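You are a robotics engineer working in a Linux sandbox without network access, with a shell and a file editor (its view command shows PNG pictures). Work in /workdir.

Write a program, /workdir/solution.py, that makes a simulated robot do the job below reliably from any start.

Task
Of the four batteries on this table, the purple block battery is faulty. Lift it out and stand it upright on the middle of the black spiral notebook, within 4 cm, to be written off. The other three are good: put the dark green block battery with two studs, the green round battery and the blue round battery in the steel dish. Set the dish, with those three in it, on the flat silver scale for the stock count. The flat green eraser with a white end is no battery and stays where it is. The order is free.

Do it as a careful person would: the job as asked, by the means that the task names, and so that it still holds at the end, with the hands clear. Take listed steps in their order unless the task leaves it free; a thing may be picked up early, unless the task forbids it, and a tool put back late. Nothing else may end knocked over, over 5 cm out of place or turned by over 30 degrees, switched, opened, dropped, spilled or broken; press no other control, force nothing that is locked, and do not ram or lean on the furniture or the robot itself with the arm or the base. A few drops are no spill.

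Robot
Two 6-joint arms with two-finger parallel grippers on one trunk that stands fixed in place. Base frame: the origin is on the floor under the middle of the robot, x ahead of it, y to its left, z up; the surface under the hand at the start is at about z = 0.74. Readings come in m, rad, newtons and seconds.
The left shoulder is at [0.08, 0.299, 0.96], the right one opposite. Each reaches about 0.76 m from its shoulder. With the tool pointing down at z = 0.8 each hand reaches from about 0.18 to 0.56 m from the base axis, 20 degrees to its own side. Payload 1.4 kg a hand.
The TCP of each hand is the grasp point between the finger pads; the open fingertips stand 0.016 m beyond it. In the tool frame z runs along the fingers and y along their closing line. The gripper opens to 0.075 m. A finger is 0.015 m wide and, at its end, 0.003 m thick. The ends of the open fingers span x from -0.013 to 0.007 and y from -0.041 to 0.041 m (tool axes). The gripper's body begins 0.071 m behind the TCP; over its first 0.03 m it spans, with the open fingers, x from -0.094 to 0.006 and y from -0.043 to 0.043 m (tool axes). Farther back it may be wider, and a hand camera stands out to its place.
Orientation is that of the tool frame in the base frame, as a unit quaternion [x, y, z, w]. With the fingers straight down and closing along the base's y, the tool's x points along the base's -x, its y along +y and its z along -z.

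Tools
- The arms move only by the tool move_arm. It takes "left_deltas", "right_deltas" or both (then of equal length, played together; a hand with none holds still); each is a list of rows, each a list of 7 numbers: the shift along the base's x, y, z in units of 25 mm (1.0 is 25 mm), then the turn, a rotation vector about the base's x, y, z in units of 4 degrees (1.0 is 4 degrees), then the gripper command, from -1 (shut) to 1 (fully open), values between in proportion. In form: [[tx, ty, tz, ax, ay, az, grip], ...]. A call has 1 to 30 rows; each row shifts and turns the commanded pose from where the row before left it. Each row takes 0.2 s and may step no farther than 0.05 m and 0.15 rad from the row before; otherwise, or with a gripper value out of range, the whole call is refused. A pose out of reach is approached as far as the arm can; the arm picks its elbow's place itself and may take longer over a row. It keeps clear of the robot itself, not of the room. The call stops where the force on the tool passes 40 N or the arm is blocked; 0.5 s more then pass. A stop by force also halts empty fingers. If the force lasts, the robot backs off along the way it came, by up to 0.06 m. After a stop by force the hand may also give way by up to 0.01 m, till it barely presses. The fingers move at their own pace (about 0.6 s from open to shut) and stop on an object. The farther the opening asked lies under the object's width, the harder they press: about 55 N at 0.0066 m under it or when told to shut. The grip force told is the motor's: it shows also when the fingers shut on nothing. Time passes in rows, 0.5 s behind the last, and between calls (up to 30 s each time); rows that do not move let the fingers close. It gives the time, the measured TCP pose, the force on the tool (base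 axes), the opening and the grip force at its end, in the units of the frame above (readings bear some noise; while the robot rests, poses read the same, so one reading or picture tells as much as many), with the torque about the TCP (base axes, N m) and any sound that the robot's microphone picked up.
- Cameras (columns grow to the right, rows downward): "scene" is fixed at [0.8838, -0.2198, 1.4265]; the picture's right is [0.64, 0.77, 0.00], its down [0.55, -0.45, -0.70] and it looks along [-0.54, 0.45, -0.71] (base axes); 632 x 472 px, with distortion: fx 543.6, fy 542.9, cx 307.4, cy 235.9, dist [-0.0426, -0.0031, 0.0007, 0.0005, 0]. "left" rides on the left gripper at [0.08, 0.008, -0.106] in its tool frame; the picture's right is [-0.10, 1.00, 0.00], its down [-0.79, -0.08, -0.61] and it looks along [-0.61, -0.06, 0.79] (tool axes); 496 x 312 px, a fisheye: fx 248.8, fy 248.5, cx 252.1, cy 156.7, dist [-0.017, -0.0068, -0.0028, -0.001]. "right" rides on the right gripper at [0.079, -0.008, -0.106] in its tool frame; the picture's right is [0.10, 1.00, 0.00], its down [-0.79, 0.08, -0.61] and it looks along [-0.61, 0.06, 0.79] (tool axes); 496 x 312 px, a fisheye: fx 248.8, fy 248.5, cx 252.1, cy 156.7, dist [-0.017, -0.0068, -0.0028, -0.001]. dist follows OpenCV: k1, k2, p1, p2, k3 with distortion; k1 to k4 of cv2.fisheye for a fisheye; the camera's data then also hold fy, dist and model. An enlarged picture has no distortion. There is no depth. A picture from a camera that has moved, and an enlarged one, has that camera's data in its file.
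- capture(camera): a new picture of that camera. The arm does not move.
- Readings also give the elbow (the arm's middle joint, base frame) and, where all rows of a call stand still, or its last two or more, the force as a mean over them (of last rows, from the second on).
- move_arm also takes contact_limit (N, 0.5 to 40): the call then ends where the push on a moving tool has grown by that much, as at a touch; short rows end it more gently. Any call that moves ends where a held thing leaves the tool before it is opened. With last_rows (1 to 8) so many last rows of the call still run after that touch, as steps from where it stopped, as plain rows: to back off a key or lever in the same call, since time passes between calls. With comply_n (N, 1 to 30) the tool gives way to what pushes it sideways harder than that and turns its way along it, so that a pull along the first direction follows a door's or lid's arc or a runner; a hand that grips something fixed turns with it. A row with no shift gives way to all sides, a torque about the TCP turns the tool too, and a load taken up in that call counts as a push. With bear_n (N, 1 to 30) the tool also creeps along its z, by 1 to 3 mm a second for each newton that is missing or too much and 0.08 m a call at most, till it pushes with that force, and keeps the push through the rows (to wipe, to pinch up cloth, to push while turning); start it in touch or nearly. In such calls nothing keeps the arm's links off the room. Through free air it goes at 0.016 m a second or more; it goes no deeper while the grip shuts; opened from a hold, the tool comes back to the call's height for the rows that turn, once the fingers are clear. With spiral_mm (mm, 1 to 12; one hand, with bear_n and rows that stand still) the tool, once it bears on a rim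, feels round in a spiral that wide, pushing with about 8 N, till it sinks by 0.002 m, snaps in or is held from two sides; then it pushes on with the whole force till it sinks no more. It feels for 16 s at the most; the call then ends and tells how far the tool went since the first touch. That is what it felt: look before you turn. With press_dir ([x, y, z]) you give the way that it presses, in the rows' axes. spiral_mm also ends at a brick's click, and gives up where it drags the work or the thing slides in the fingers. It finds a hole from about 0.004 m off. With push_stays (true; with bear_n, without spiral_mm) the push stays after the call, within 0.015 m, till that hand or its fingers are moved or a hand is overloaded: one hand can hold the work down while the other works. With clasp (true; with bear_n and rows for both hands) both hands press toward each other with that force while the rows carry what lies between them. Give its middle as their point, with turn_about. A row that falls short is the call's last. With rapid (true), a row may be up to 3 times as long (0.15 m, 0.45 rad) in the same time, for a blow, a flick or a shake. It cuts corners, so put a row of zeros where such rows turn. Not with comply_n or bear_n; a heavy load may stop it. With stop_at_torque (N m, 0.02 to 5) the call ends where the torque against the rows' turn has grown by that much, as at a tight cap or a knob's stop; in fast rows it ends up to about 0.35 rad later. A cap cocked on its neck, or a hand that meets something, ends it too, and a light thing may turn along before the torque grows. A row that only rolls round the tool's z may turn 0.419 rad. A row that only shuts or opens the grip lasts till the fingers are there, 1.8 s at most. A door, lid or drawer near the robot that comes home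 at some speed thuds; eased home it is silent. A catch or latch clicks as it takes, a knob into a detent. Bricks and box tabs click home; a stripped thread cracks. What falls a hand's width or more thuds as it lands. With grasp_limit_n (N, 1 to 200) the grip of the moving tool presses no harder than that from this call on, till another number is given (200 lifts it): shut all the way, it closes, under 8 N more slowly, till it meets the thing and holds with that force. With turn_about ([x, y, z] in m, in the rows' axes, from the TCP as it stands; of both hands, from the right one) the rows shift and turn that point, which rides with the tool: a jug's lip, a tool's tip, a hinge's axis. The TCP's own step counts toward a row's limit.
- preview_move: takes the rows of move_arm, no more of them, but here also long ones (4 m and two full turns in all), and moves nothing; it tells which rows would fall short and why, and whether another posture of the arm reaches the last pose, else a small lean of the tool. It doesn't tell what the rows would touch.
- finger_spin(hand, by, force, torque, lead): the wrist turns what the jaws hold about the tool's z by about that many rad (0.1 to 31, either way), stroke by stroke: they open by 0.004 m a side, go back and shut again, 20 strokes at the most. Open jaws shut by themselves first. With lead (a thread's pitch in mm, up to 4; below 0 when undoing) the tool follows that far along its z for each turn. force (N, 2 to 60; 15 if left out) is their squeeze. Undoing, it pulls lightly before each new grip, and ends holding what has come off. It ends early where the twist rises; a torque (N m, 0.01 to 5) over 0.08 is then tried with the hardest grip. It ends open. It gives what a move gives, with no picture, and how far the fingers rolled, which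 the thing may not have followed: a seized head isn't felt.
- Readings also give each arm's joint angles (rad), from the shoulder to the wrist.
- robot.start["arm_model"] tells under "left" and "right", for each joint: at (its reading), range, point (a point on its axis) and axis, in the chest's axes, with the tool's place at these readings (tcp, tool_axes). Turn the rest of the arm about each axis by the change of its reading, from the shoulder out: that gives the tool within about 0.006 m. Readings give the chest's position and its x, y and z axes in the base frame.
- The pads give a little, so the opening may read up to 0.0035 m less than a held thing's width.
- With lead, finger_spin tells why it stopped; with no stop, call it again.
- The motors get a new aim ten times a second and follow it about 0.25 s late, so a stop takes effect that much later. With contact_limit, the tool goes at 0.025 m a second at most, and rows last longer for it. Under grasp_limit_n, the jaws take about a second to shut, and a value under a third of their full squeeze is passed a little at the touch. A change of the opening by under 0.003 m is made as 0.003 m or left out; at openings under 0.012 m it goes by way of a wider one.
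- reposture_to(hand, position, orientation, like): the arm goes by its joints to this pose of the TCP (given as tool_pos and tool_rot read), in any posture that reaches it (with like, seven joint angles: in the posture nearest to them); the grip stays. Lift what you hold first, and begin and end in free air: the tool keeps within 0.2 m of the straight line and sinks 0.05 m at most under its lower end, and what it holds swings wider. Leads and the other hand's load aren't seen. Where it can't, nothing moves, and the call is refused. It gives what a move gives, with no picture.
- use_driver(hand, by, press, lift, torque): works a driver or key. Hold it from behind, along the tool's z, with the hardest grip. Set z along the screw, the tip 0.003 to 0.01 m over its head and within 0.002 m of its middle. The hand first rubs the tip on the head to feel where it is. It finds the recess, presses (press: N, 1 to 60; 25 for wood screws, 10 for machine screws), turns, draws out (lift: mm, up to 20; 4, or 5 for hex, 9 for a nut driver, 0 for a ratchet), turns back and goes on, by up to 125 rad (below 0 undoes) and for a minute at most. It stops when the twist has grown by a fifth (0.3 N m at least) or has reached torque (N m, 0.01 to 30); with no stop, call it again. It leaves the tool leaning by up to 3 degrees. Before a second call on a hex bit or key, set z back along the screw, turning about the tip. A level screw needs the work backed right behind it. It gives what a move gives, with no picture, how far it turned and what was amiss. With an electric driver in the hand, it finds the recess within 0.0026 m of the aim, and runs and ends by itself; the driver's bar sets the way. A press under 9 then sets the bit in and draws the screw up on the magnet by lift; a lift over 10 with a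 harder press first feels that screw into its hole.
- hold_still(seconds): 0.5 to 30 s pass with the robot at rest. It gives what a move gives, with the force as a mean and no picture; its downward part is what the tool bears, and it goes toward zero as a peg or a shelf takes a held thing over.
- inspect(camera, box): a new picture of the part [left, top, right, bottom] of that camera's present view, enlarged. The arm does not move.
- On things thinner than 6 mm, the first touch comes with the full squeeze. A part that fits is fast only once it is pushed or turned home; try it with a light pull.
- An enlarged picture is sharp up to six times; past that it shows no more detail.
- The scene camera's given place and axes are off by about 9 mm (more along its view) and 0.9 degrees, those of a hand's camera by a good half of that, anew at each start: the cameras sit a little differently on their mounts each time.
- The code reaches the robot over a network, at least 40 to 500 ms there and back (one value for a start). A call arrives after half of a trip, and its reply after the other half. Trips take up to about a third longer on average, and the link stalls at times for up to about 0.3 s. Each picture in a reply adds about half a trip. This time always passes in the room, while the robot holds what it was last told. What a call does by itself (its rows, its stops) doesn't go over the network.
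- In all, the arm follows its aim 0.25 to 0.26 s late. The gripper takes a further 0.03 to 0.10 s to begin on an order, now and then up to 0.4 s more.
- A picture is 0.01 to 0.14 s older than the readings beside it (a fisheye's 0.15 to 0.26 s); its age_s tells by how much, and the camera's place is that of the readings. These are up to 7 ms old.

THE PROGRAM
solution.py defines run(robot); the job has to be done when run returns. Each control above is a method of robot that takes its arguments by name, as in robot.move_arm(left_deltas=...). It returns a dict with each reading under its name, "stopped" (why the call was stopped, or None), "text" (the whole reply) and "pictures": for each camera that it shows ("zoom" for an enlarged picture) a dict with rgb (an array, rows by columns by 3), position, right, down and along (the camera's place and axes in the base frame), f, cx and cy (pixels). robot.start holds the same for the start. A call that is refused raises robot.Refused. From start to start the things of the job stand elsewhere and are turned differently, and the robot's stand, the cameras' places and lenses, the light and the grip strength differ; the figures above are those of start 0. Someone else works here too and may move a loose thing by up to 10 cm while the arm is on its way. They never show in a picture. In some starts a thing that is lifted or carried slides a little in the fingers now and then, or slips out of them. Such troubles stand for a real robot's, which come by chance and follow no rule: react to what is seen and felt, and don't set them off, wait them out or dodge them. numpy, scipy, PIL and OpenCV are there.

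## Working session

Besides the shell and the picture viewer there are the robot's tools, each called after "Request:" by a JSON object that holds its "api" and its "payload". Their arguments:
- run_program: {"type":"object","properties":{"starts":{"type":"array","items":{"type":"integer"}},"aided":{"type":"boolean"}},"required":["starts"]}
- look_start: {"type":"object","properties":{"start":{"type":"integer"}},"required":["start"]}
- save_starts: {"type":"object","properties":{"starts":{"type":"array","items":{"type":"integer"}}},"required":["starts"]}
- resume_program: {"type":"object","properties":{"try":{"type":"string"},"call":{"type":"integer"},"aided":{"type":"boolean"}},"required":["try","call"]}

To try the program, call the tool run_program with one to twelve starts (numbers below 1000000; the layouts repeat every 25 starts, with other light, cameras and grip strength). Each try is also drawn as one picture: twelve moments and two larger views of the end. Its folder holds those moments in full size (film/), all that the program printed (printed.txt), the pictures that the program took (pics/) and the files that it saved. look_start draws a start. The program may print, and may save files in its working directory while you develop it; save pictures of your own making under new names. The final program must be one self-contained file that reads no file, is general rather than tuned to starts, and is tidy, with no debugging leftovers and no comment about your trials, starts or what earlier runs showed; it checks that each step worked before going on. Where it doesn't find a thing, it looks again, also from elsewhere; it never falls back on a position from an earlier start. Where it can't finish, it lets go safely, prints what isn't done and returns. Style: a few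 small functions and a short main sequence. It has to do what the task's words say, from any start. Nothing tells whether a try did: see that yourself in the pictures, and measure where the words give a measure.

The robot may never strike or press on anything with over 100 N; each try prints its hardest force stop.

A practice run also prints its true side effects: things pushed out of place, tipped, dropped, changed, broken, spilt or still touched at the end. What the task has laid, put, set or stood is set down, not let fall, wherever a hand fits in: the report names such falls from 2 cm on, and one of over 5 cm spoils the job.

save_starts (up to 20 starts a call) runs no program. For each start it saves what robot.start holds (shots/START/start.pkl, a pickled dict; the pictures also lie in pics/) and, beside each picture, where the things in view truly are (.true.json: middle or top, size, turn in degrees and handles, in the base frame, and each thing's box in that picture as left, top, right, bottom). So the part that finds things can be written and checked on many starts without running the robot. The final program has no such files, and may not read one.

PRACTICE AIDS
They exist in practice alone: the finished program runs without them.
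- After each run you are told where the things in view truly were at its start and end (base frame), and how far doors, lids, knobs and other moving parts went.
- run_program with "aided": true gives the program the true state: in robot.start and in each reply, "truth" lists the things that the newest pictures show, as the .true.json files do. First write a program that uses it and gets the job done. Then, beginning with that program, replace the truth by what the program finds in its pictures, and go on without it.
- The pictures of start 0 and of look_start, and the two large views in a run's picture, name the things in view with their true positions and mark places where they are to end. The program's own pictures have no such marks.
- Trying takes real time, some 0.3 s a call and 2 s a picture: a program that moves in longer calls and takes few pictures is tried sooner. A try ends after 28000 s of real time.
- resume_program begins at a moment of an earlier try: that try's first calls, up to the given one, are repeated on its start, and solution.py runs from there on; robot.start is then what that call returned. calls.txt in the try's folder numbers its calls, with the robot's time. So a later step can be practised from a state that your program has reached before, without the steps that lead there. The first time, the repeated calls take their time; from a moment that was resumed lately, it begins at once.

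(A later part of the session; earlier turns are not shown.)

```bash
cd /workdir && ls && wc -l src/*.py && cat src/a_things.py src/b_seeing.py
```

```text
dev
pics
runs
shots
solution.py
src
start0
  115 src/a_things.py
  217 src/b_seeing.py
  220 src/c_planning.py
  111 src/d_arms.py
   94 src/e_finding.py
  258 src/f_job.py
 1015 total
"""Stands the faulty battery on the notebook, puts the good ones in the dish and the dish on the scale.

The scene camera makes a map of the table. Before every grip and every set-down the hand's own camera
corrects that map; heights are found by touch. After every step the table is surveyed again, and
whatever is not as it should be is done anew.
"""
from collections import namedtuple
from contextlib import suppress
from dataclasses import dataclass, replace
from itertools import islice, product

import cv2
import numpy as np
from numpy.linalg import norm
from scipy.ndimage import map_coordinates
from scipy.spatial.transform import Rotation

# ---------------------------------------------------------------- the things

PURPLE, GREEN_BLOCK = "purple block battery", "green block battery"
GREEN_CELL, BLUE_CELL, ERASER = "green round battery", "blue round battery", "eraser"
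NOTEBOOK, DISH, SCALE = "notebook", "dish", "scale"
BLOCKS, CELLS, GOOD = (PURPLE, GREEN_BLOCK), (BLUE_CELL, GREEN_CELL), (BLUE_CELL, GREEN_CELL, GREEN_BLOCK)
GOAL = {PURPLE: NOTEBOOK, BLUE_CELL: DISH, GREEN_CELL: DISH, GREEN_BLOCK: DISH, DISH: SCALE}
COLOUR = {PURPLE: "purple", BLUE_CELL: "blue", GREEN_CELL: "green", GREEN_BLOCK: "green", ERASER: "green"}

# Half sizes of the part that is looked for, and what studs, caps or a white end add to it.
HALF = {**dict.fromkeys(BLOCKS, (0.0128, 0.0084, 0.0225)), **dict.fromkeys(CELLS, (0.019, 0.0071, 0.0071)),
        ERASER: (0.0192, 0.011, 0.006), NOTEBOOK: (0.076, 0.105, 0.0065), SCALE: (0.11, 0.085, 0.009),
        DISH: (0.074, 0.074, 0.021)}
EXTRA = {**dict.fromkeys(BLOCKS, (0, 0, 0.003)), **dict.fromkeys(CELLS, (0.012, 0, 0)),
         ERASER: (0.023, 0, 0), NOTEBOOK: (0.004, 0, 0), SCALE: (0, 0, 0), DISH: (0.001, 0.001, 0)}
DISH_INNER, DISH_SLOPE, DISH_BOTTOM = 0.0645, 0.25, 0.014  # inner radius at half height, flare, floor's height
DISH_DROOP = 0.006  # held by its wall, the dish hangs this much lower than it stood
PAN_SHIFT = 0.018  # the scale's pan lies this far from its middle, away from the display
TABLE = 0.74
UP, LEVEL = np.array([0.0, 0.0, 1.0]), np.array([1.0, 1.0, 0.0])


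class Setback(Exception):
    """A step did not go as planned and has to be taken up again."""


def turn(axis, angle):
    """The rotation matrix, or matrices, about an axis."""
    return Rotation.from_rotvec(np.multiply.outer(angle, axis)).as_matrix()


def ring(count):
    """Unit vectors all round in the level plane."""
    return turn(UP, np.arange(count) * 2 * np.pi / count)[:, :, 0]


@dataclass
class Thing:
    name: str
    pos: np.ndarray
    rot: np.ndarray
    match: float = 1.0

    @property
    def bulk(self):
        return np.add(HALF[self.name], EXTRA[self.name])

    @property
    def top(self):
        return self.pos[2] + abs(self.rot[2]) @ self.bulk

    @property
    def bottom(self):
        return self.pos[2] - abs(self.rot[2]) @ HALF[self.name]

    @property
    def surface(self):
        """The height at which something rests on, or in, this thing."""
        return self.bottom + DISH_BOTTOM if self.name == DISH else self.top

    @property
    def middle(self):
        """The place on that surface where a load belongs."""
        shift = PAN_SHIFT * self.rot[:, 0] if self.name == SCALE else 0
        return at_level(self.pos + shift, self.surface)

    def covers(self, point):
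        local = ((point - self.pos) @ self.rot)[:2]
        return norm(local) < HALF[DISH][0] if self.name == DISH else all(abs(local) < HALF[self.name][:2])

    def distance(self, points, hollow):
        """How far points are from the thing or from the room under it; below 0 inside."""
        local = (np.maximum(points, [-np.inf, -np.inf, self.pos[2]]) - self.pos) @ self.rot
        if self.name != DISH:
            return box_distance(abs(local) - self.bulk)
        radius = norm(local[..., :2], axis=-1)
        inner = hollow * (DISH_INNER + DISH_SLOPE * np.minimum(local[..., 2], HALF[DISH][2]))
        sideways = np.maximum(inner - radius, radius - self.bulk[0])
        return box_distance(np.stack([sideways, local[..., 2] - self.bulk[2]], -1))


def box_distance(excess):
    return norm(np.maximum(excess, 0), axis=-1) + np.minimum(excess.max(-1), 0)


def resting_turns(name):
    """The ways a thing can rest on a level surface."""
    lying = [turn([1, 0, 0], np.pi / 2), turn([0, 1, 0], np.pi / 2)] if name in BLOCKS else []
    return [np.eye(3)] + lying


def apart(a, b):
    return norm((a - b)[:2])


def at_level(pos, z):
    return np.append(pos[:2], z)


# ---------------------------------------------------------------- seeing

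WOOD = np.array([220.0, 184.0, 126.0])  # pictures are balanced so that the table has this colour
WORK_MIDDLE, WORK_REACH = np.array([0.48, 0.04, TABLE]), np.array([0.32, 0.66])
FINGERTIP, TIP_SPACING = np.array([0.005, 0.0, 0.015]), 0.078


class View:
    """One picture with its camera's geometry and its balanced colours."""

    def __init__(self, picture, gains=1.0, shift=0.0):
        self.picture = picture
        self.origin = np.add(picture["position"], shift)
        self.axes = np.array([picture["right"], picture["down"], picture["along"]])
        self.focal = np.array([picture["f"], picture.get("fy", picture["f"])])
        self.centre = np.array([picture["cx"], picture["cy"]])
        self.size = np.array(picture["rgb"].shape[1::-1])
        self.fisheye = picture.get("model") == "fisheye"
        self.dist = np.array(picture.get("dist", [0.0] * 5), float)
        rgb = cv2.GaussianBlur(picture["rgb"].astype(np.float32), (0, 0), 0.8) * gains
        red, green, blue = np.log(rgb + 6).transpose(2, 0, 1)
        self.red, self.blue, self.light = red - green, blue - green, green - np.log(WOOD[1] + 6)

    def project(self, points):
        local = (points - self.origin) @ self.axes.T
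        flat = local[..., :2] / np.maximum(local[..., 2:], 1e-3)
        r2, k = (flat ** 2).sum(-1, keepdims=True) + 1e-12, self.dist
        if self.fisheye:
            angle = np.arctan(np.sqrt(r2))
            flat = flat * angle * np.polyval([*k[::-1], 1], angle ** 2) / np.sqrt(r2)
        else:
            r2, skew = np.minimum(r2, 2), k[[3, 2]]
            flat = flat * (np.polyval([k[4], k[1], k[0], 1], r2) + 2 * (flat @ skew)[..., None]) + r2 * skew
        return flat * self.focal + self.centre

    def ray(self, pixel):
        undistort = cv2.fisheye.undistortPoints if self.fisheye else cv2.undistortPoints
        flat = undistort(((pixel - self.centre) / self.focal).reshape(1, 1, 2), np.eye(3), self.dist)
        return np.append(flat, 1) @ self.axes

    def at_height(self, ray, z):
        return self.origin + ray * (z - self.origin[2]) / ray[2]

    def pixel_size(self, point):
        return norm(point - self.origin) / self.focal[0]

    def sample(self, image, points, outside=np.nan):
        pixels = np.moveaxis(self.project(points), -1, 0)[::-1]
        return map_coordinates(image, pixels, order=1, cval=outside)

    def shows(self, point, margin):
        pixel, margin = self.project(point), margin / self.pixel_size(point)
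        return all(pixel > margin) and all(pixel < self.size - margin)

    def hide(self, bodies):
        """Blanks out convex bodies, each given by its points."""
        hidden = np.zeros(self.red.shape, np.uint8)
        for points in bodies:
            cv2.fillConvexPoly(hidden, cv2.convexHull(self.project(points).astype(np.int32)), 1)
        self.red[cv2.dilate(hidden, np.ones((11, 11))) > 0] = np.nan

    def mask(self, colour):
        red, blue = self.red, self.blue
        mask = {"green": (red + 0.46 * blue < -0.2) & (blue < -0.05) & (red + blue < -0.34),
                "blue": (red < -0.05) & (blue > 0.08) & (blue - red > 0.3),
                "purple": (red > 0.12) & (red + blue > 0.25) & (red - blue < 0.5)}[colour]
        if colour == "purple":  # its flanks turn brownish where they mirror the table
            faint = (red > 0.12) & (red + 0.5 * blue > 0.14) & (red - blue < 0.6)
            _, labels = cv2.connectedComponents(faint.astype(np.uint8))
            mask = np.isin(labels, labels[faint & (red > 0.12) & (blue > 0.25)])
        return mask.astype(np.uint8)


def white_balance(picture):
    """The gains that give the table in this picture its known colour."""
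    view = View(picture)
    grid = np.stack(np.meshgrid(np.linspace(0.25, 0.7, 40), np.linspace(-0.5, 0.5, 60), [TABLE]), -1)
    colours = np.stack([view.sample(picture["rgb"][..., k], grid, 0).ravel() for k in range(3)], 1).astype(float)
    wood = (colours[:, 0] > 1.18 * colours[:, 2]) & (colours[:, 1] > 80)
    return WOOD / np.median(colours[wood], 0) if wood.any() else np.ones(3)


def mount_error(view, brightest, pos, rot):
    """How far a hand's camera sits from its stated place (tool axes), told by the open fingertips."""
    rays = []
    for side in (-0.5, 0.5):
        left, top = view.project(pos + rot @ (FINGERTIP + [0, side * TIP_SPACING, 0])).astype(int) - 24
        patch = cv2.resize(brightest[top:top + 56, left:left + 48], None, fx=4, fy=4, interpolation=cv2.INTER_CUBIC)
        dark = patch < np.mean(np.percentile(patch, [2, 50]))
        _, labels = cv2.connectedComponents(dark.astype(np.uint8))
        rows, columns = np.nonzero(labels == 1 + np.bincount(labels[-1], minlength=2)[1:].argmax())
        if not len(rows):
            return None
        apex = np.array([columns[rows < rows.min() + 8].mean(), rows.min()])
        rays.append(view.ray((apex + 0.5) / 4 - 0.5 + [left, top]) @ rot)
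    ranges, misfit, *_ = np.linalg.lstsq(np.c_[-rays[0], rays[1]], [0, TIP_SPACING, 0], rcond=None)
    error = FINGERTIP - ranges @ rays / 2 - (view.origin - pos) @ rot
    return error if misfit.sum() < 0.0015 ** 2 and norm(error) < 0.02 else None


def edge_distances(mask, bridge):
    """Each pixel's distance from the rim of the mask's patches, their lettering filled in up to `bridge` pixels."""
    disc = cv2.getStructuringElement(cv2.MORPH_ELLIPSE, (int(np.clip(bridge, 3, 31)) | 1,) * 2)
    mask = cv2.morphologyEx(cv2.morphologyEx(mask, cv2.MORPH_OPEN, np.ones((3, 3))), cv2.MORPH_CLOSE, disc)
    cv2.drawContours(mask, cv2.findContours(mask, cv2.RETR_EXTERNAL, cv2.CHAIN_APPROX_NONE)[0], -1, 1, -1)
    outside, inside = (cv2.distanceTransform(m, cv2.DIST_L2, 5) for m in (1 - mask, mask))
    return np.clip(np.where(mask, 0.5 - inside, outside - 0.5), -200, 200)


def perimeter(is_round):
    """Points all round a unit circle or square in the level plane, and the outward normals there."""
    normals = ring(48)
    edge = normals if is_round else normals / abs(normals).max(1, keepdims=True)
    return edge, normals if is_round else np.trunc(edge * 1.001)


def silhouette(view, name, pos, rot, count=64):
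    """Evenly spaced points on the outline of a thing's coloured part: a whole block, or the near side of a sleeve."""
    if name in BLOCKS:
        points = np.array(list(product((-1, 1), repeat=3))) * HALF[name] @ rot.T + pos
        points = points[cv2.convexHull(view.project(points).astype(np.float32), returnPoints=False).ravel()]
    else:
        edge, normals = (np.roll(values, 1, 1) for values in perimeter(name in CELLS))
        facing_us = normals @ ((view.origin - pos) @ rot) / norm(view.origin - pos)
        shown = facing_us > min(0.25 * (name in CELLS), facing_us.max() / 2)  # glossy flanks mirror the table
        shown |= (name == ERASER) & (abs(normals).sum(1) > 1) & (np.roll(shown, 1) | np.roll(shown, -1))
        end = np.roll(edge, -facing_us.argmin(), 0)[np.roll(shown, -facing_us.argmin())]
        points = np.vstack([end + [1, 0, 0], end[::-1] - [1, 0, 0]]) * HALF[name] @ rot.T + pos
    points = np.vstack([points, points[:1]])
    run = np.append(0, np.cumsum(norm(np.diff(view.project(points), axis=0), axis=1)))
    return np.stack([np.interp(np.arange(count) * run[-1] / count, run, c) for c in points.T], 1)


def fit_small(view, distances, guess, give):
    """Moves a small thing till its outline lies on the colour's edge; give: doubt in height and tilt."""
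    scale = view.pixel_size(guess.pos)
    stiffness = 1 / np.array([1, 1, give[0], give[1], give[1], 100]) ** 2
    state, nudge = np.zeros(6), np.repeat([0.0003, 0.015], 3)
    for soft in np.geomspace(0.005, 0.0006, 14):
        rot = turn(state[3:] * LEVEL, 1.0) @ turn(UP, state[5]) @ guess.rot
        arms = silhouette(view, guess.name, guess.pos + state[:3], rot) - guess.pos - state[:3]
        moves = [0 * arms] + [0 * arms + e for e in np.eye(3) * nudge[0]]
        moves += [np.cross(e, arms) for e in np.eye(3) * nudge[3]]
        values = view.sample(distances, guess.pos + state[:3] + arms + moves, 200) * scale
        slopes = np.clip(values[1:] - values[0], -0.001, 0.001) / nudge[:, None]
        weighted = slopes / (1 + (values[0] / soft) ** 2) / (2 * soft) ** 2
        normal = weighted @ slopes.T + np.diag(stiffness + 1 / (25 * nudge) ** 2)
        state -= np.linalg.solve(normal, weighted @ values[0] + stiffness * state)
    match = np.mean(1 / (1 + (values[0] / 0.0012) ** 4))
    return Thing(guess.name, guess.pos + state[:3] * LEVEL, turn(UP, state[5]) @ guess.rot, match)


def studs_first(view, block, before):
    """A lying block with its own z toward the studs: told by the end that faces the camera, else as it was before."""
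    toward = (view.origin - block.pos) / norm(view.origin - block.pos) @ block.rot[:, 2]
    if abs(block.rot[2, 2]) > 0.5:
        return block
    if abs(toward) > 0.25:
        face = np.array(list(product(np.linspace(-0.009, 0.009, 13), (-0.002, 0, 0.002), [np.sign(toward) * 0.0245])))
        plain = view.sample(view.mask(COLOUR[block.name]).astype(float), block.pos + face @ block.rot.T, 1).mean()
        right_way = (plain < 0.75) == (toward > 0)
    else:
        right_way = before is None or before.rot[:, 2] @ block.rot[:, 2] > 0
    return block if right_way else replace(block, rot=block.rot * [-1, 1, -1])


def outline_match(view, name, poses, band):
    """For poses (place, tilt, turn) of a big thing: the share of its outline that parts grey from wood."""
    (edge, normals), half = perimeter(name == DISH), np.array(HALF[name])
    rot = Rotation.from_rotvec(poses[:, 3:] * LEVEL).as_matrix() @ turn(UP, poses[:, 5])

    def read(image, outward, rise):
        local = (edge + rise * UP) * half + outward * normals
        return view.sample(image, local @ rot.transpose(0, 2, 1) + poses[:, None, :3])

    grey = np.clip((0.44 - view.red + view.blue) / 0.24, 0, 1)
    inside, outside = read(grey, -band, 1), read(grey, band, 1)
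    if name == DISH:
        line = np.ptp([read(view.light, outward, 1) for outward in (-0.003, -0.001, 0.001)], axis=0)
        return np.nan_to_num(inside * np.maximum(1 - outside, 0.9 * np.minimum(line / 0.25, 1))).mean(1)
    dark = np.clip((-0.35 - read(view.light, -band - 0.008, 1)) / 0.5, 0, 1)
    shade = 0.4 + 0.6 * (dark if name == NOTEBOOK else 1 - dark)
    return np.nan_to_num(inside * shade * (1 - np.fmin(outside, read(grey, band, -1)))).mean(1)


def fit_big(view, name, around, reach, give):
    """Searches for the notebook, the dish or the scale, ever more finely round the best poses so far."""
    random = np.random.default_rng(0)
    count = int(np.prod(reach) * 2e5) + 4000
    span = np.array([*reach, 1.5 * give[0], 0, 0, 0 if name == DISH else np.pi])
    poses = np.append(around, [0, 0, 0]) + random.uniform(-1, 1, (count, 6)) * span
    poses = poses[~(view.sample(view.red - view.blue, poses[:, :3] + HALF[name] * UP, 1) > 0.35)]
    if not len(poses):
        return Thing(name, around, np.eye(3), 0.0)
    for band in np.geomspace(0.014, 0.0015, 9):
        match = outline_match(view, name, poses, band)
        doubt = ((poses[:, 2:5] - [around[2], 0, 0]) / [give[0], give[1], give[1]]) ** 2
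        best = np.argsort(0.003 * doubt.sum(1) - match)[:25]
        found, quality = poses[best[:8]], match[best[0]]
        spread = np.minimum(band * np.array([0.5, 0.5, 0.8, 8, 8, 6]), [1, 1, give[0], give[1], give[1], span[5]])
        poses = np.repeat(poses[best], 40, 0) + random.normal(size=(40 * len(best), 6)) * spread
    pose = found[norm(found[:, :2] - found[0, :2], axis=1) < 0.005].mean(0)
    return Thing(name, at_level(pose, around[2]), turn(UP, found[0, 5]), quality)


def facing(view, scale, before):
    """The scale with its own x pointing away from the pale green display."""
    if before is not None and abs(before.rot[:, 0] @ scale.rot[:, 0]) > 0.9:
        right_way = before.rot[:, 0] @ scale.rot[:, 0] > 0
    else:
        strip = np.array(list(product(np.linspace(0.075, 0.095, 5), np.linspace(-0.04, 0.04, 17), [HALF[SCALE][2]])))
        front, back = (np.nanmean(view.sample(view.red + view.blue, scale.pos + strip * [end, 1, 1] @ scale.rot.T))
                       for end in (-1, 1))
        right_way = not front > back
    return scale if right_way else replace(scale, rot=scale.rot * [-1, -1, 1])
```

```bash
cd /workdir && cat src/c_planning.py src/d_arms.py
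```

```text
# ---------------------------------------------------------------- planning

HANDS, OPEN = ("left", "right"), 0.075
UPPER_ARM, FOREARM, WRIST_TO_TCP = 0.264, 0.2523, np.array([0.044, 0.0, 0.1663])
DOWN = np.diag([-1.0, 1.0, -1.0])
TRUNK_CORNER = np.array([0.17, 0.46, 0.865])
AWKWARD, TOO_COSTLY = 7, 14

Plan = namedtuple("Plan", "hold spot goal cost")  # the goal is None for a spot on the bare table


@dataclass
class Hold:
    """Where a hand grips a thing, in the thing's own axes, with its width there and the opening to come with."""
    hand: str
    pos: np.ndarray
    rot: np.ndarray
    width: float
    gap: float
    cost: float

    def at(self, pos, rot):
        return pos + rot @ self.pos, rot @ self.rot


def slack(shoulder, pos, rot):
    """How far the arm stays from its limits at these tool poses, in rad; below 0 out of reach."""
    x, y, z = np.moveaxis(pos - rot @ WRIST_TO_TCP - shoulder, -1, 0)
    local = turn(UP, -np.arctan2(y, x)) @ rot
    pitch = np.arctan2(local[..., 0, 2], local[..., 2, 2]) % (2 * np.pi)
    cos, sin = np.cos(pitch), np.sin(pitch)
    roll = np.arctan2(*(local[..., 0, k] * cos - local[..., 2, k] * sin for k in (1, 0)))
    out, up = np.hypot(x, y) - 0.02 - 0.074 * sin, z - 0.074 * cos
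    span = np.hypot(out, up)
    bend = np.arccos(np.clip((span ** 2 - UPPER_ARM ** 2 - FOREARM ** 2) / (2 * UPPER_ARM * FOREARM), -1, 1))
    upper = np.arctan2(out, up) - np.arctan2(FOREARM * np.sin(bend), UPPER_ARM + FOREARM * np.cos(bend))
    return np.min([10 * (UPPER_ARM + FOREARM - 0.005 - span), 2.6 - bend, 1.53 - abs(pitch - upper - bend - 0.24),
                   2.0 - abs(roll), 1.3 - abs(np.arcsin(local[..., 1, 2])), 10 * (np.hypot(x, y) - 0.15)], 0)


def hand_shape(gap):
    """Points on the two wedge-shaped fingers, the gripper's body and its camera, in the tool's axes."""
    z = np.linspace(0.016, -0.054, 11)
    back = np.interp(-z, [-0.016, 0.04, 0.054], [-0.007, -0.057, -0.094])
    outer = gap / 2 + np.interp(-z, [-0.016, 0.008, 0.048], [0.003, 0.0065, 0.024])
    fingers = [np.c_[x, side * outer, z] for x in (back, back / 2, 0 * z + 0.007) for side in (-1, 1)]
    body = product(np.linspace(-0.094, 0.006, 5), np.linspace(-0.05, 0.05, 5), [-0.066])
    camera = product((0.07, 0.095), (-0.02, 0.0, 0.02), (-0.101, -0.125))
    return np.vstack([*fingers, *body, *camera])


def body_shape(thing):
    """Points on a thing, in its own axes."""
    if thing.name == DISH:
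        return np.vstack([ring(24) * thing.bulk + rise * UP * HALF[DISH] for rise in (-1, 1)])
    return np.array(list(product(np.linspace(-1, 1, 5), (-1, 1), (-1, 0, 1)))) * thing.bulk


def placed(shape, pos, rot):
    return shape @ np.swapaxes(rot, -1, -2) + pos[..., None, :]


def room(things, points, floor=TABLE, hollow=True):
    """The least distance of each set of points from the things that rise above a floor, and from the trunk."""
    gaps = [thing.distance(points, hollow) for thing in things if thing.top > floor + 0.004]
    trunk = box_distance(np.stack([points[..., 0], abs(points[..., 1]), points[..., 2]], -1) - TRUNK_CORNER)
    return np.min([trunk, *gaps], (0, -1))


def worry(margin, scale):
    """A cost that grows as a margin shrinks, and is endless where there is none."""
    return np.where(margin > 0, 5 * np.exp(-abs(margin) / scale), np.inf)


def pose_cost(arms, hand, pos, rot, gap, things, floor):
    """How awkward tool poses are: near the arm's limits, near other things, leaning, or tried before in vain."""
    shoulder = arms.shoulder(hand)
    reach = np.minimum(slack(shoulder, pos, rot), slack(shoulder, pos + 0.07 * UP, rot))
    shape, costs, ok = hand_shape(gap), np.full(len(pos), np.inf), reach > 0
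    points = placed(shape, pos[ok], rot[ok])
    free = np.minimum(room(things, points, floor), points[:, shape[:, 2] < -0.03, 2].min(-1) - floor)
    lean = np.arccos(np.clip(-rot[ok, 2, 2], -1, 1))
    costs[ok] = worry(reach[ok], 0.08) + worry(free, 0.006) + (lean / 0.55) ** 3
    for failed_pos, failed_rot in arms.failures[hand]:
        costs += 2.5 * (norm((pos - failed_pos) * LEVEL, axis=1) < 0.07) * ((rot * failed_rot).sum((1, 2)) > 2.97)
    return costs


def is_low(thing):
    return thing.top - thing.bottom < 0.035


def release_gap(thing, width):
    return OPEN if thing.name == PURPLE else min(width + (0.009 if is_low(thing) else 0.026), OPEN)


def pinches(thing):
    """Each (point, closing line, way down, width, cost) at which a thing can be pinched."""
    if thing.name == DISH:
        cos, sin = np.array([1, DISH_SLOPE]) / np.hypot(1, DISH_SLOPE)
        pinch = HALF[DISH] + 0.002 * LEVEL - 0.016 * np.array([sin, sin, cos])
        return [(thing.pos + (out + UP) * pinch, cos * out - sin * UP, -cos * UP - sin * out, 0.003, 0)
                for out in ring(20)]
    point = thing.pos + 0.008 * (thing.name in BLOCKS) * thing.rot[:, 2]
    widths = 2 * np.array(HALF[thing.name]) + EXTRA[thing.name]
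    return [(point, thing.rot[:, k], -UP, widths[k], np.interp(widths[k], [0.017, 0.026, 0.05], [0, 0.5, 5]))
            for k in range(3) if abs(thing.rot[2, k]) < 0.5]


def holds(arms, things, name, hand):
    """A hand's holds on a thing: either way round, leaning about the closing line, opened as wide as there is room."""
    thing, around = things[name], [other for other in things.values() if other.name != name]
    leans = np.radians([-12, 0, 12, 24, 35] if name == DISH else [-30, -15, 0, 12, 24, 35] + [45] * (name in BLOCKS))
    now, facing_now = arms.pose(hand)
    for (point, across, down, width, cost), flip, lean in product(pinches(thing), (1, -1), leans):
        rot = np.c_[np.cross(across, down) * flip, across * flip, down] @ turn([0, 1, 0], -lean)
        pos = point - 0.008 * rot[:, 2]
        if name != DISH:
            pos[2] = thing.bottom + (0.002 if is_low(thing) else 0.018) - 0.016 * rot[2, 2] + 0.007 * abs(rot[2, 0])
        if apart(thing.pos, now) < 0.12:
            cost += Rotation.from_matrix(rot @ facing_now.T).magnitude()
        gaps = np.minimum(width + np.array([0.032, 0.022, 0.013]), OPEN)
        costs = cost + np.array([0, 0.5, 1.5]) + [
            pose_cost(arms, hand, pos[None], rot[None], gap, around, thing.bottom)[0] for gap in gaps]
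        yield Hold(hand, (pos - thing.pos) @ thing.rot, thing.rot.T @ rot, width, gaps[costs.argmin()], costs.min())


def spots(thing, goal):
    """Places, turns and their costs for a thing on its goal, or on the bare table if the goal is None."""
    rots = turn(UP, np.arange(24) * np.pi / 12) @ (np.eye(3) if thing.name == PURPLE and goal else thing.rot)
    if goal is None:
        floors, rots = list(product(np.linspace(0.26, 0.56, 7), np.linspace(-0.4, 0.4, 17), [TABLE])), rots[::2]
    elif goal.name == DISH:
        floors = goal.middle + np.vstack([0 * UP, 0.01 * ring(6), 0.019 * ring(12), 0.027 * ring(24), 0.036 * ring(16)])
    else:
        floors = goal.middle + np.vstack([0 * UP, 0.01 * ring(8)])
    places = np.repeat(floors + UP * (abs(rots[0, 2]) @ HALF[thing.name]), len(rots), 0)
    rots, away = np.tile(rots, (len(floors), 1, 1)), (places - (goal.middle if goal else thing.pos)) * LEVEL
    if goal and thing.name in CELLS:  # side by side, with room between them
        along, across = (abs((away * rots[:, :, k]).sum(1)) for k in (0, 1))
        return places, rots, 120 * abs(across - 0.027) + 60 * along
    return places, rots, norm(away, axis=1) * (3 if goal is None else 80 if goal.name == DISH else 150)


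def way(shoulder, start, end, step):
    """Poses that lead round the shoulder, keep a load level and never turn the wrist through its stop."""
    def polar(pos, rot):
        heading = np.arctan2(*(pos - shoulder)[1::-1])
        twist = (np.arctan2(-rot[0, 1], rot[1, 1]) - heading + np.pi) % (2 * np.pi) - np.pi
        return np.array([apart(pos, shoulder), heading, pos[2], heading + twist]), turn(UP, -heading - twist) @ rot

    (first, tilt), (last, last_tilt) = polar(*start), polar(*end)
    swing, change = Rotation.from_matrix(last_tilt @ tilt.T).as_rotvec(), abs(last - first)
    length = max(norm(change[:3] * [1, max(first[0], last[0]), 1]), (change[3] + norm(swing)) / 3.4)
    shares = np.linspace(0, 1, int(length / step) + 2)
    radius, heading, height, yaw = (first + np.outer(shares, last - first)).T
    places = np.c_[shoulder[:2] + radius[:, None] * turn(UP, heading)[:, :2, 0], height]
    return places, turn(UP, yaw) @ turn(swing, shares) @ tilt


def contents(things):
    """The names of the small things that are in the dish."""
    return [name for name in COLOUR if name in things and DISH in things and things[DISH].covers(things[name].pos)]


def others(things, name):
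    """All things but this one and what rides in it."""
    riding = contents(things) if name == DISH else []
    return [thing for thing in things.values() if thing.name not in (name, *riding)]


def plans(arms, things, name, goal, options):
    """The feasible plans with these holds, the easiest first."""
    thing, around, floor = things[name], others(things, name), goal.surface if goal else TABLE
    places, rots, costs = spots(thing, goal)
    costs += worry(room(around, placed(body_shape(thing), places, rots), floor) - (0 if goal else 0.025), 0.005)
    places, rots, costs = (values[costs < TOO_COSTLY] for values in (places, rots, costs))
    ranked, best = [], TOO_COSTLY
    for hold in sorted(options, key=lambda hold: hold.cost):
        if hold.cost > best or not len(costs):
            break
        totals = hold.cost + costs + pose_cost(arms, hold.hand, *hold.at(places, rots),
                                               release_gap(thing, hold.width), around, floor)
        ranked += [(totals[k], hold, k) for k in np.flatnonzero(totals < TOO_COSTLY)]
        best = min(best, totals.min() + 0.5)
    for total, hold, k in sorted(ranked, key=lambda entry: entry[0]):
        shoulder = arms.shoulder(hold.hand)
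        path = way(shoulder, hold.at(thing.pos, thing.rot), hold.at(places[k], rots[k]), 0.04)
        if slack(shoulder, np.maximum(path[0], [-1, -1, TABLE + 0.09]), path[1]).min() > 0:
            yield Plan(hold, Thing(name, places[k], rots[k]), goal, total)


def choose(arms, things, name, hands=HANDS):
    """A plan that takes a thing straight to its goal or, if that is awkward, to a better place on the table; else None."""
    def all_holds(things, hands):
        return [hold for hand in hands for hold in holds(arms, things, name, hand)]

    goal, options = things[GOAL[name]], all_holds(things, hands)
    best = next(plans(arms, things, name, goal, options), None)
    for relay in islice(plans(arms, things, name, None, options), 0, 800, 13):
        if best and best.cost < max(AWKWARD, relay.cost + 2):
            break
        later = moved(things, relay.spot)
        for onward in islice(plans(arms, later, name, goal, all_holds(later, HANDS)), 1):
            cost = max(relay.cost, onward.cost) + 2
            best = best if best and best.cost < cost else relay._replace(cost=cost)
    return best


def moved(things, thing):
    """The map with a thing in a new pose; what is in the dish goes along."""
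    before, result = things[thing.name], {**things, thing.name: thing}
    spin = thing.rot @ before.rot.T
    for name in contents(things) if thing.name == DISH else []:
        inside = things[name]
        pos = at_level(thing.pos + spin @ (inside.pos - before.pos), thing.surface + inside.pos[2] - inside.bottom)
        result[name] = Thing(name, pos, spin @ inside.rot)
    return result


# ---------------------------------------------------------------- moving

class Arms:
    """Both arms, commanded in the map's frame, which lies by an offset from the frame of each arm's readings."""

    def __init__(self, robot):
        self.robot, self.readings = robot, robot.start
        self.offset, self.measured = dict.fromkeys(HANDS, np.zeros(3)), set()
        self.opening = dict.fromkeys(HANDS, OPEN)
        self.failures = {hand: [] for hand in HANDS}

    def note_failure(self):
        for hand in HANDS:
            self.failures[hand].append(self.pose(hand))

    def correct(self, hand, error):
        """Shifts a hand's offset; the other one's goes along till it has been measured itself."""
        self.measured.add(hand)
        for other in {hand} | set(HANDS) - self.measured:
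            self.offset[other] = self.offset[other] + error

    def pose(self, hand):
        rot = Rotation.from_quat(self.readings[hand + "_tool_rot"]).as_matrix()
        return self.readings[hand + "_tool_pos"] + self.offset[hand], rot

    def height(self, hand):
        return self.pose(hand)[0][2]

    def gap(self, hand):
        return self.readings[hand + "_finger_gap"]

    def shoulder(self, hand):
        x, y, _ = self.robot.start["arm_model"][hand]["point"][0]
        return self.robot.start["chest position"] + self.offset[hand] + [x, y, 0]

    def follow(self, hand, places, rots, **feeling):
        """Goes through the poses, a row each. Only a move that feels its way may be stopped."""
        pos, rot = self.pose(hand)
        spins = Rotation.from_matrix(rots @ np.transpose([rot, *rots[:-1]], (0, 2, 1))).as_rotvec(degrees=True)
        grips = np.full(len(places), 2 * self.opening[hand] / OPEN - 1)
        rows = np.c_[np.diff([pos, *places], axis=0) / 0.025, spins / 4, grips]
        for part in np.array_split(rows, (len(rows) + 29) // 30):
            self.readings = self.robot.move_arm(**{hand + "_deltas": part.tolist()}, **feeling)
            if self.readings["stopped"] and feeling:
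                return
            if self.readings["stopped"]:
                raise Setback(f"the {hand} arm was {self.readings['stopped']}")

    def head_for(self, hand, pos, rot, step=0.015, **feeling):
        places, rots = way(self.shoulder(hand), self.pose(hand), (pos, rot), step)
        self.follow(hand, places[1:], rots[1:], **feeling)

    def stay(self, hand, rows, **feeling):
        self.follow(hand, *(np.array([part] * rows) for part in self.pose(hand)), **feeling)

    def set_fingers(self, hand, opening):
        self.opening[hand] = opening
        self.stay(hand, 2)

    def hover(self, hand, pos, rot, within):
        """Goes to a pose nearby, or stays above it, and makes up for what the soft joints fall short."""
        for attempt in range(5):
            if attempt and apart(self.pose(hand)[0], pos) < within and self.height(hand) > pos[2] - 0.006:
                break
            self.head_for(hand, at_level(pos, max(pos[2], self.height(hand))), rot)

    def rise(self, hand, height):
        """Goes straight up, by small steps at first, since a load bends the arm before it comes along."""
        pos, rot = self.pose(hand)
        for step in (0.025, 0.03, 0.1, 0.1, 0.1):
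            if self.height(hand) < height - 0.008:
                self.head_for(hand, at_level(pos, min(height, self.height(hand) + step)), rot)

    def lower(self, hand, pos, rot):
        """Sinks gently to a pose, making up for its drift stage by stage, unless something is in the way."""
        for _ in range(3 + int((self.height(hand) - pos[2]) / 0.02)):
            if self.height(hand) < pos[2] + 0.004 or self.readings[hand + "_force"][2] > 6:
                break
            self.head_for(hand, at_level(pos, max(pos[2], self.height(hand) - 0.028)), rot, 0.005, contact_limit=12)

    def touch(self, hand, lowest):
        """Creeps down till the hand, or what it holds, bears on something, and then eases the push."""
        before = np.inf
        while lowest < self.height(hand) < before - 0.003:
            before = self.height(hand)
            self.stay(hand, 12, bear_n=4, press_dir=[0, 0, -1])
        self.stay(hand, 12, bear_n=1, press_dir=[0, 0, -1])

    def travel(self, hand, pos, rot, things, load=None):
        """Goes up and across to above a pose, just high enough to clear the things. load: its points in tool axes."""
        shape = hand_shape(max(self.opening[hand], self.gap(hand)))
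        shape, step, least = (shape, 0.04, 0.085) if load is None else (np.vstack([shape, load]), 0.018, 0.055)
        clearance = 0.025 + (0.005 if load is None else 0.12 * np.ptp(load, axis=0).max())
        places, rots = way(self.shoulder(hand), self.pose(hand), (pos, rot), step)
        lifts = np.arange(0, 0.2, 0.004)
        points = placed(shape, places + lifts[:, None, None] * UP, rots)
        clear = (points[..., 2].min(-1) > TABLE + least) & (room(things, points, hollow=False) > clearance)
        steps = abs(np.subtract.outer(*[np.arange(len(places))] * 2))
        places[:, 2] = np.max(places[:, 2] + lifts[clear.argmax(0)] - 0.6 * step * np.maximum(steps - 1, 0), 1)
        self.rise(hand, places[0, 2])
        self.follow(hand, places, rots)
        return places[-1]

    def park(self, things, but=None):
        """Swings both hands aside, out of the scene camera's sight lines."""
        for hand, heading in zip(HANDS, (1.65, -1.65)):
            pos, rot = self.shoulder(hand) + turn(UP, heading) @ [0.26, 0, -0.02], turn(UP, heading) @ DOWN
            if hand != but and norm(self.pose(hand)[0] - pos) > 0.08:
                self.travel(hand, pos, rot, things)
```

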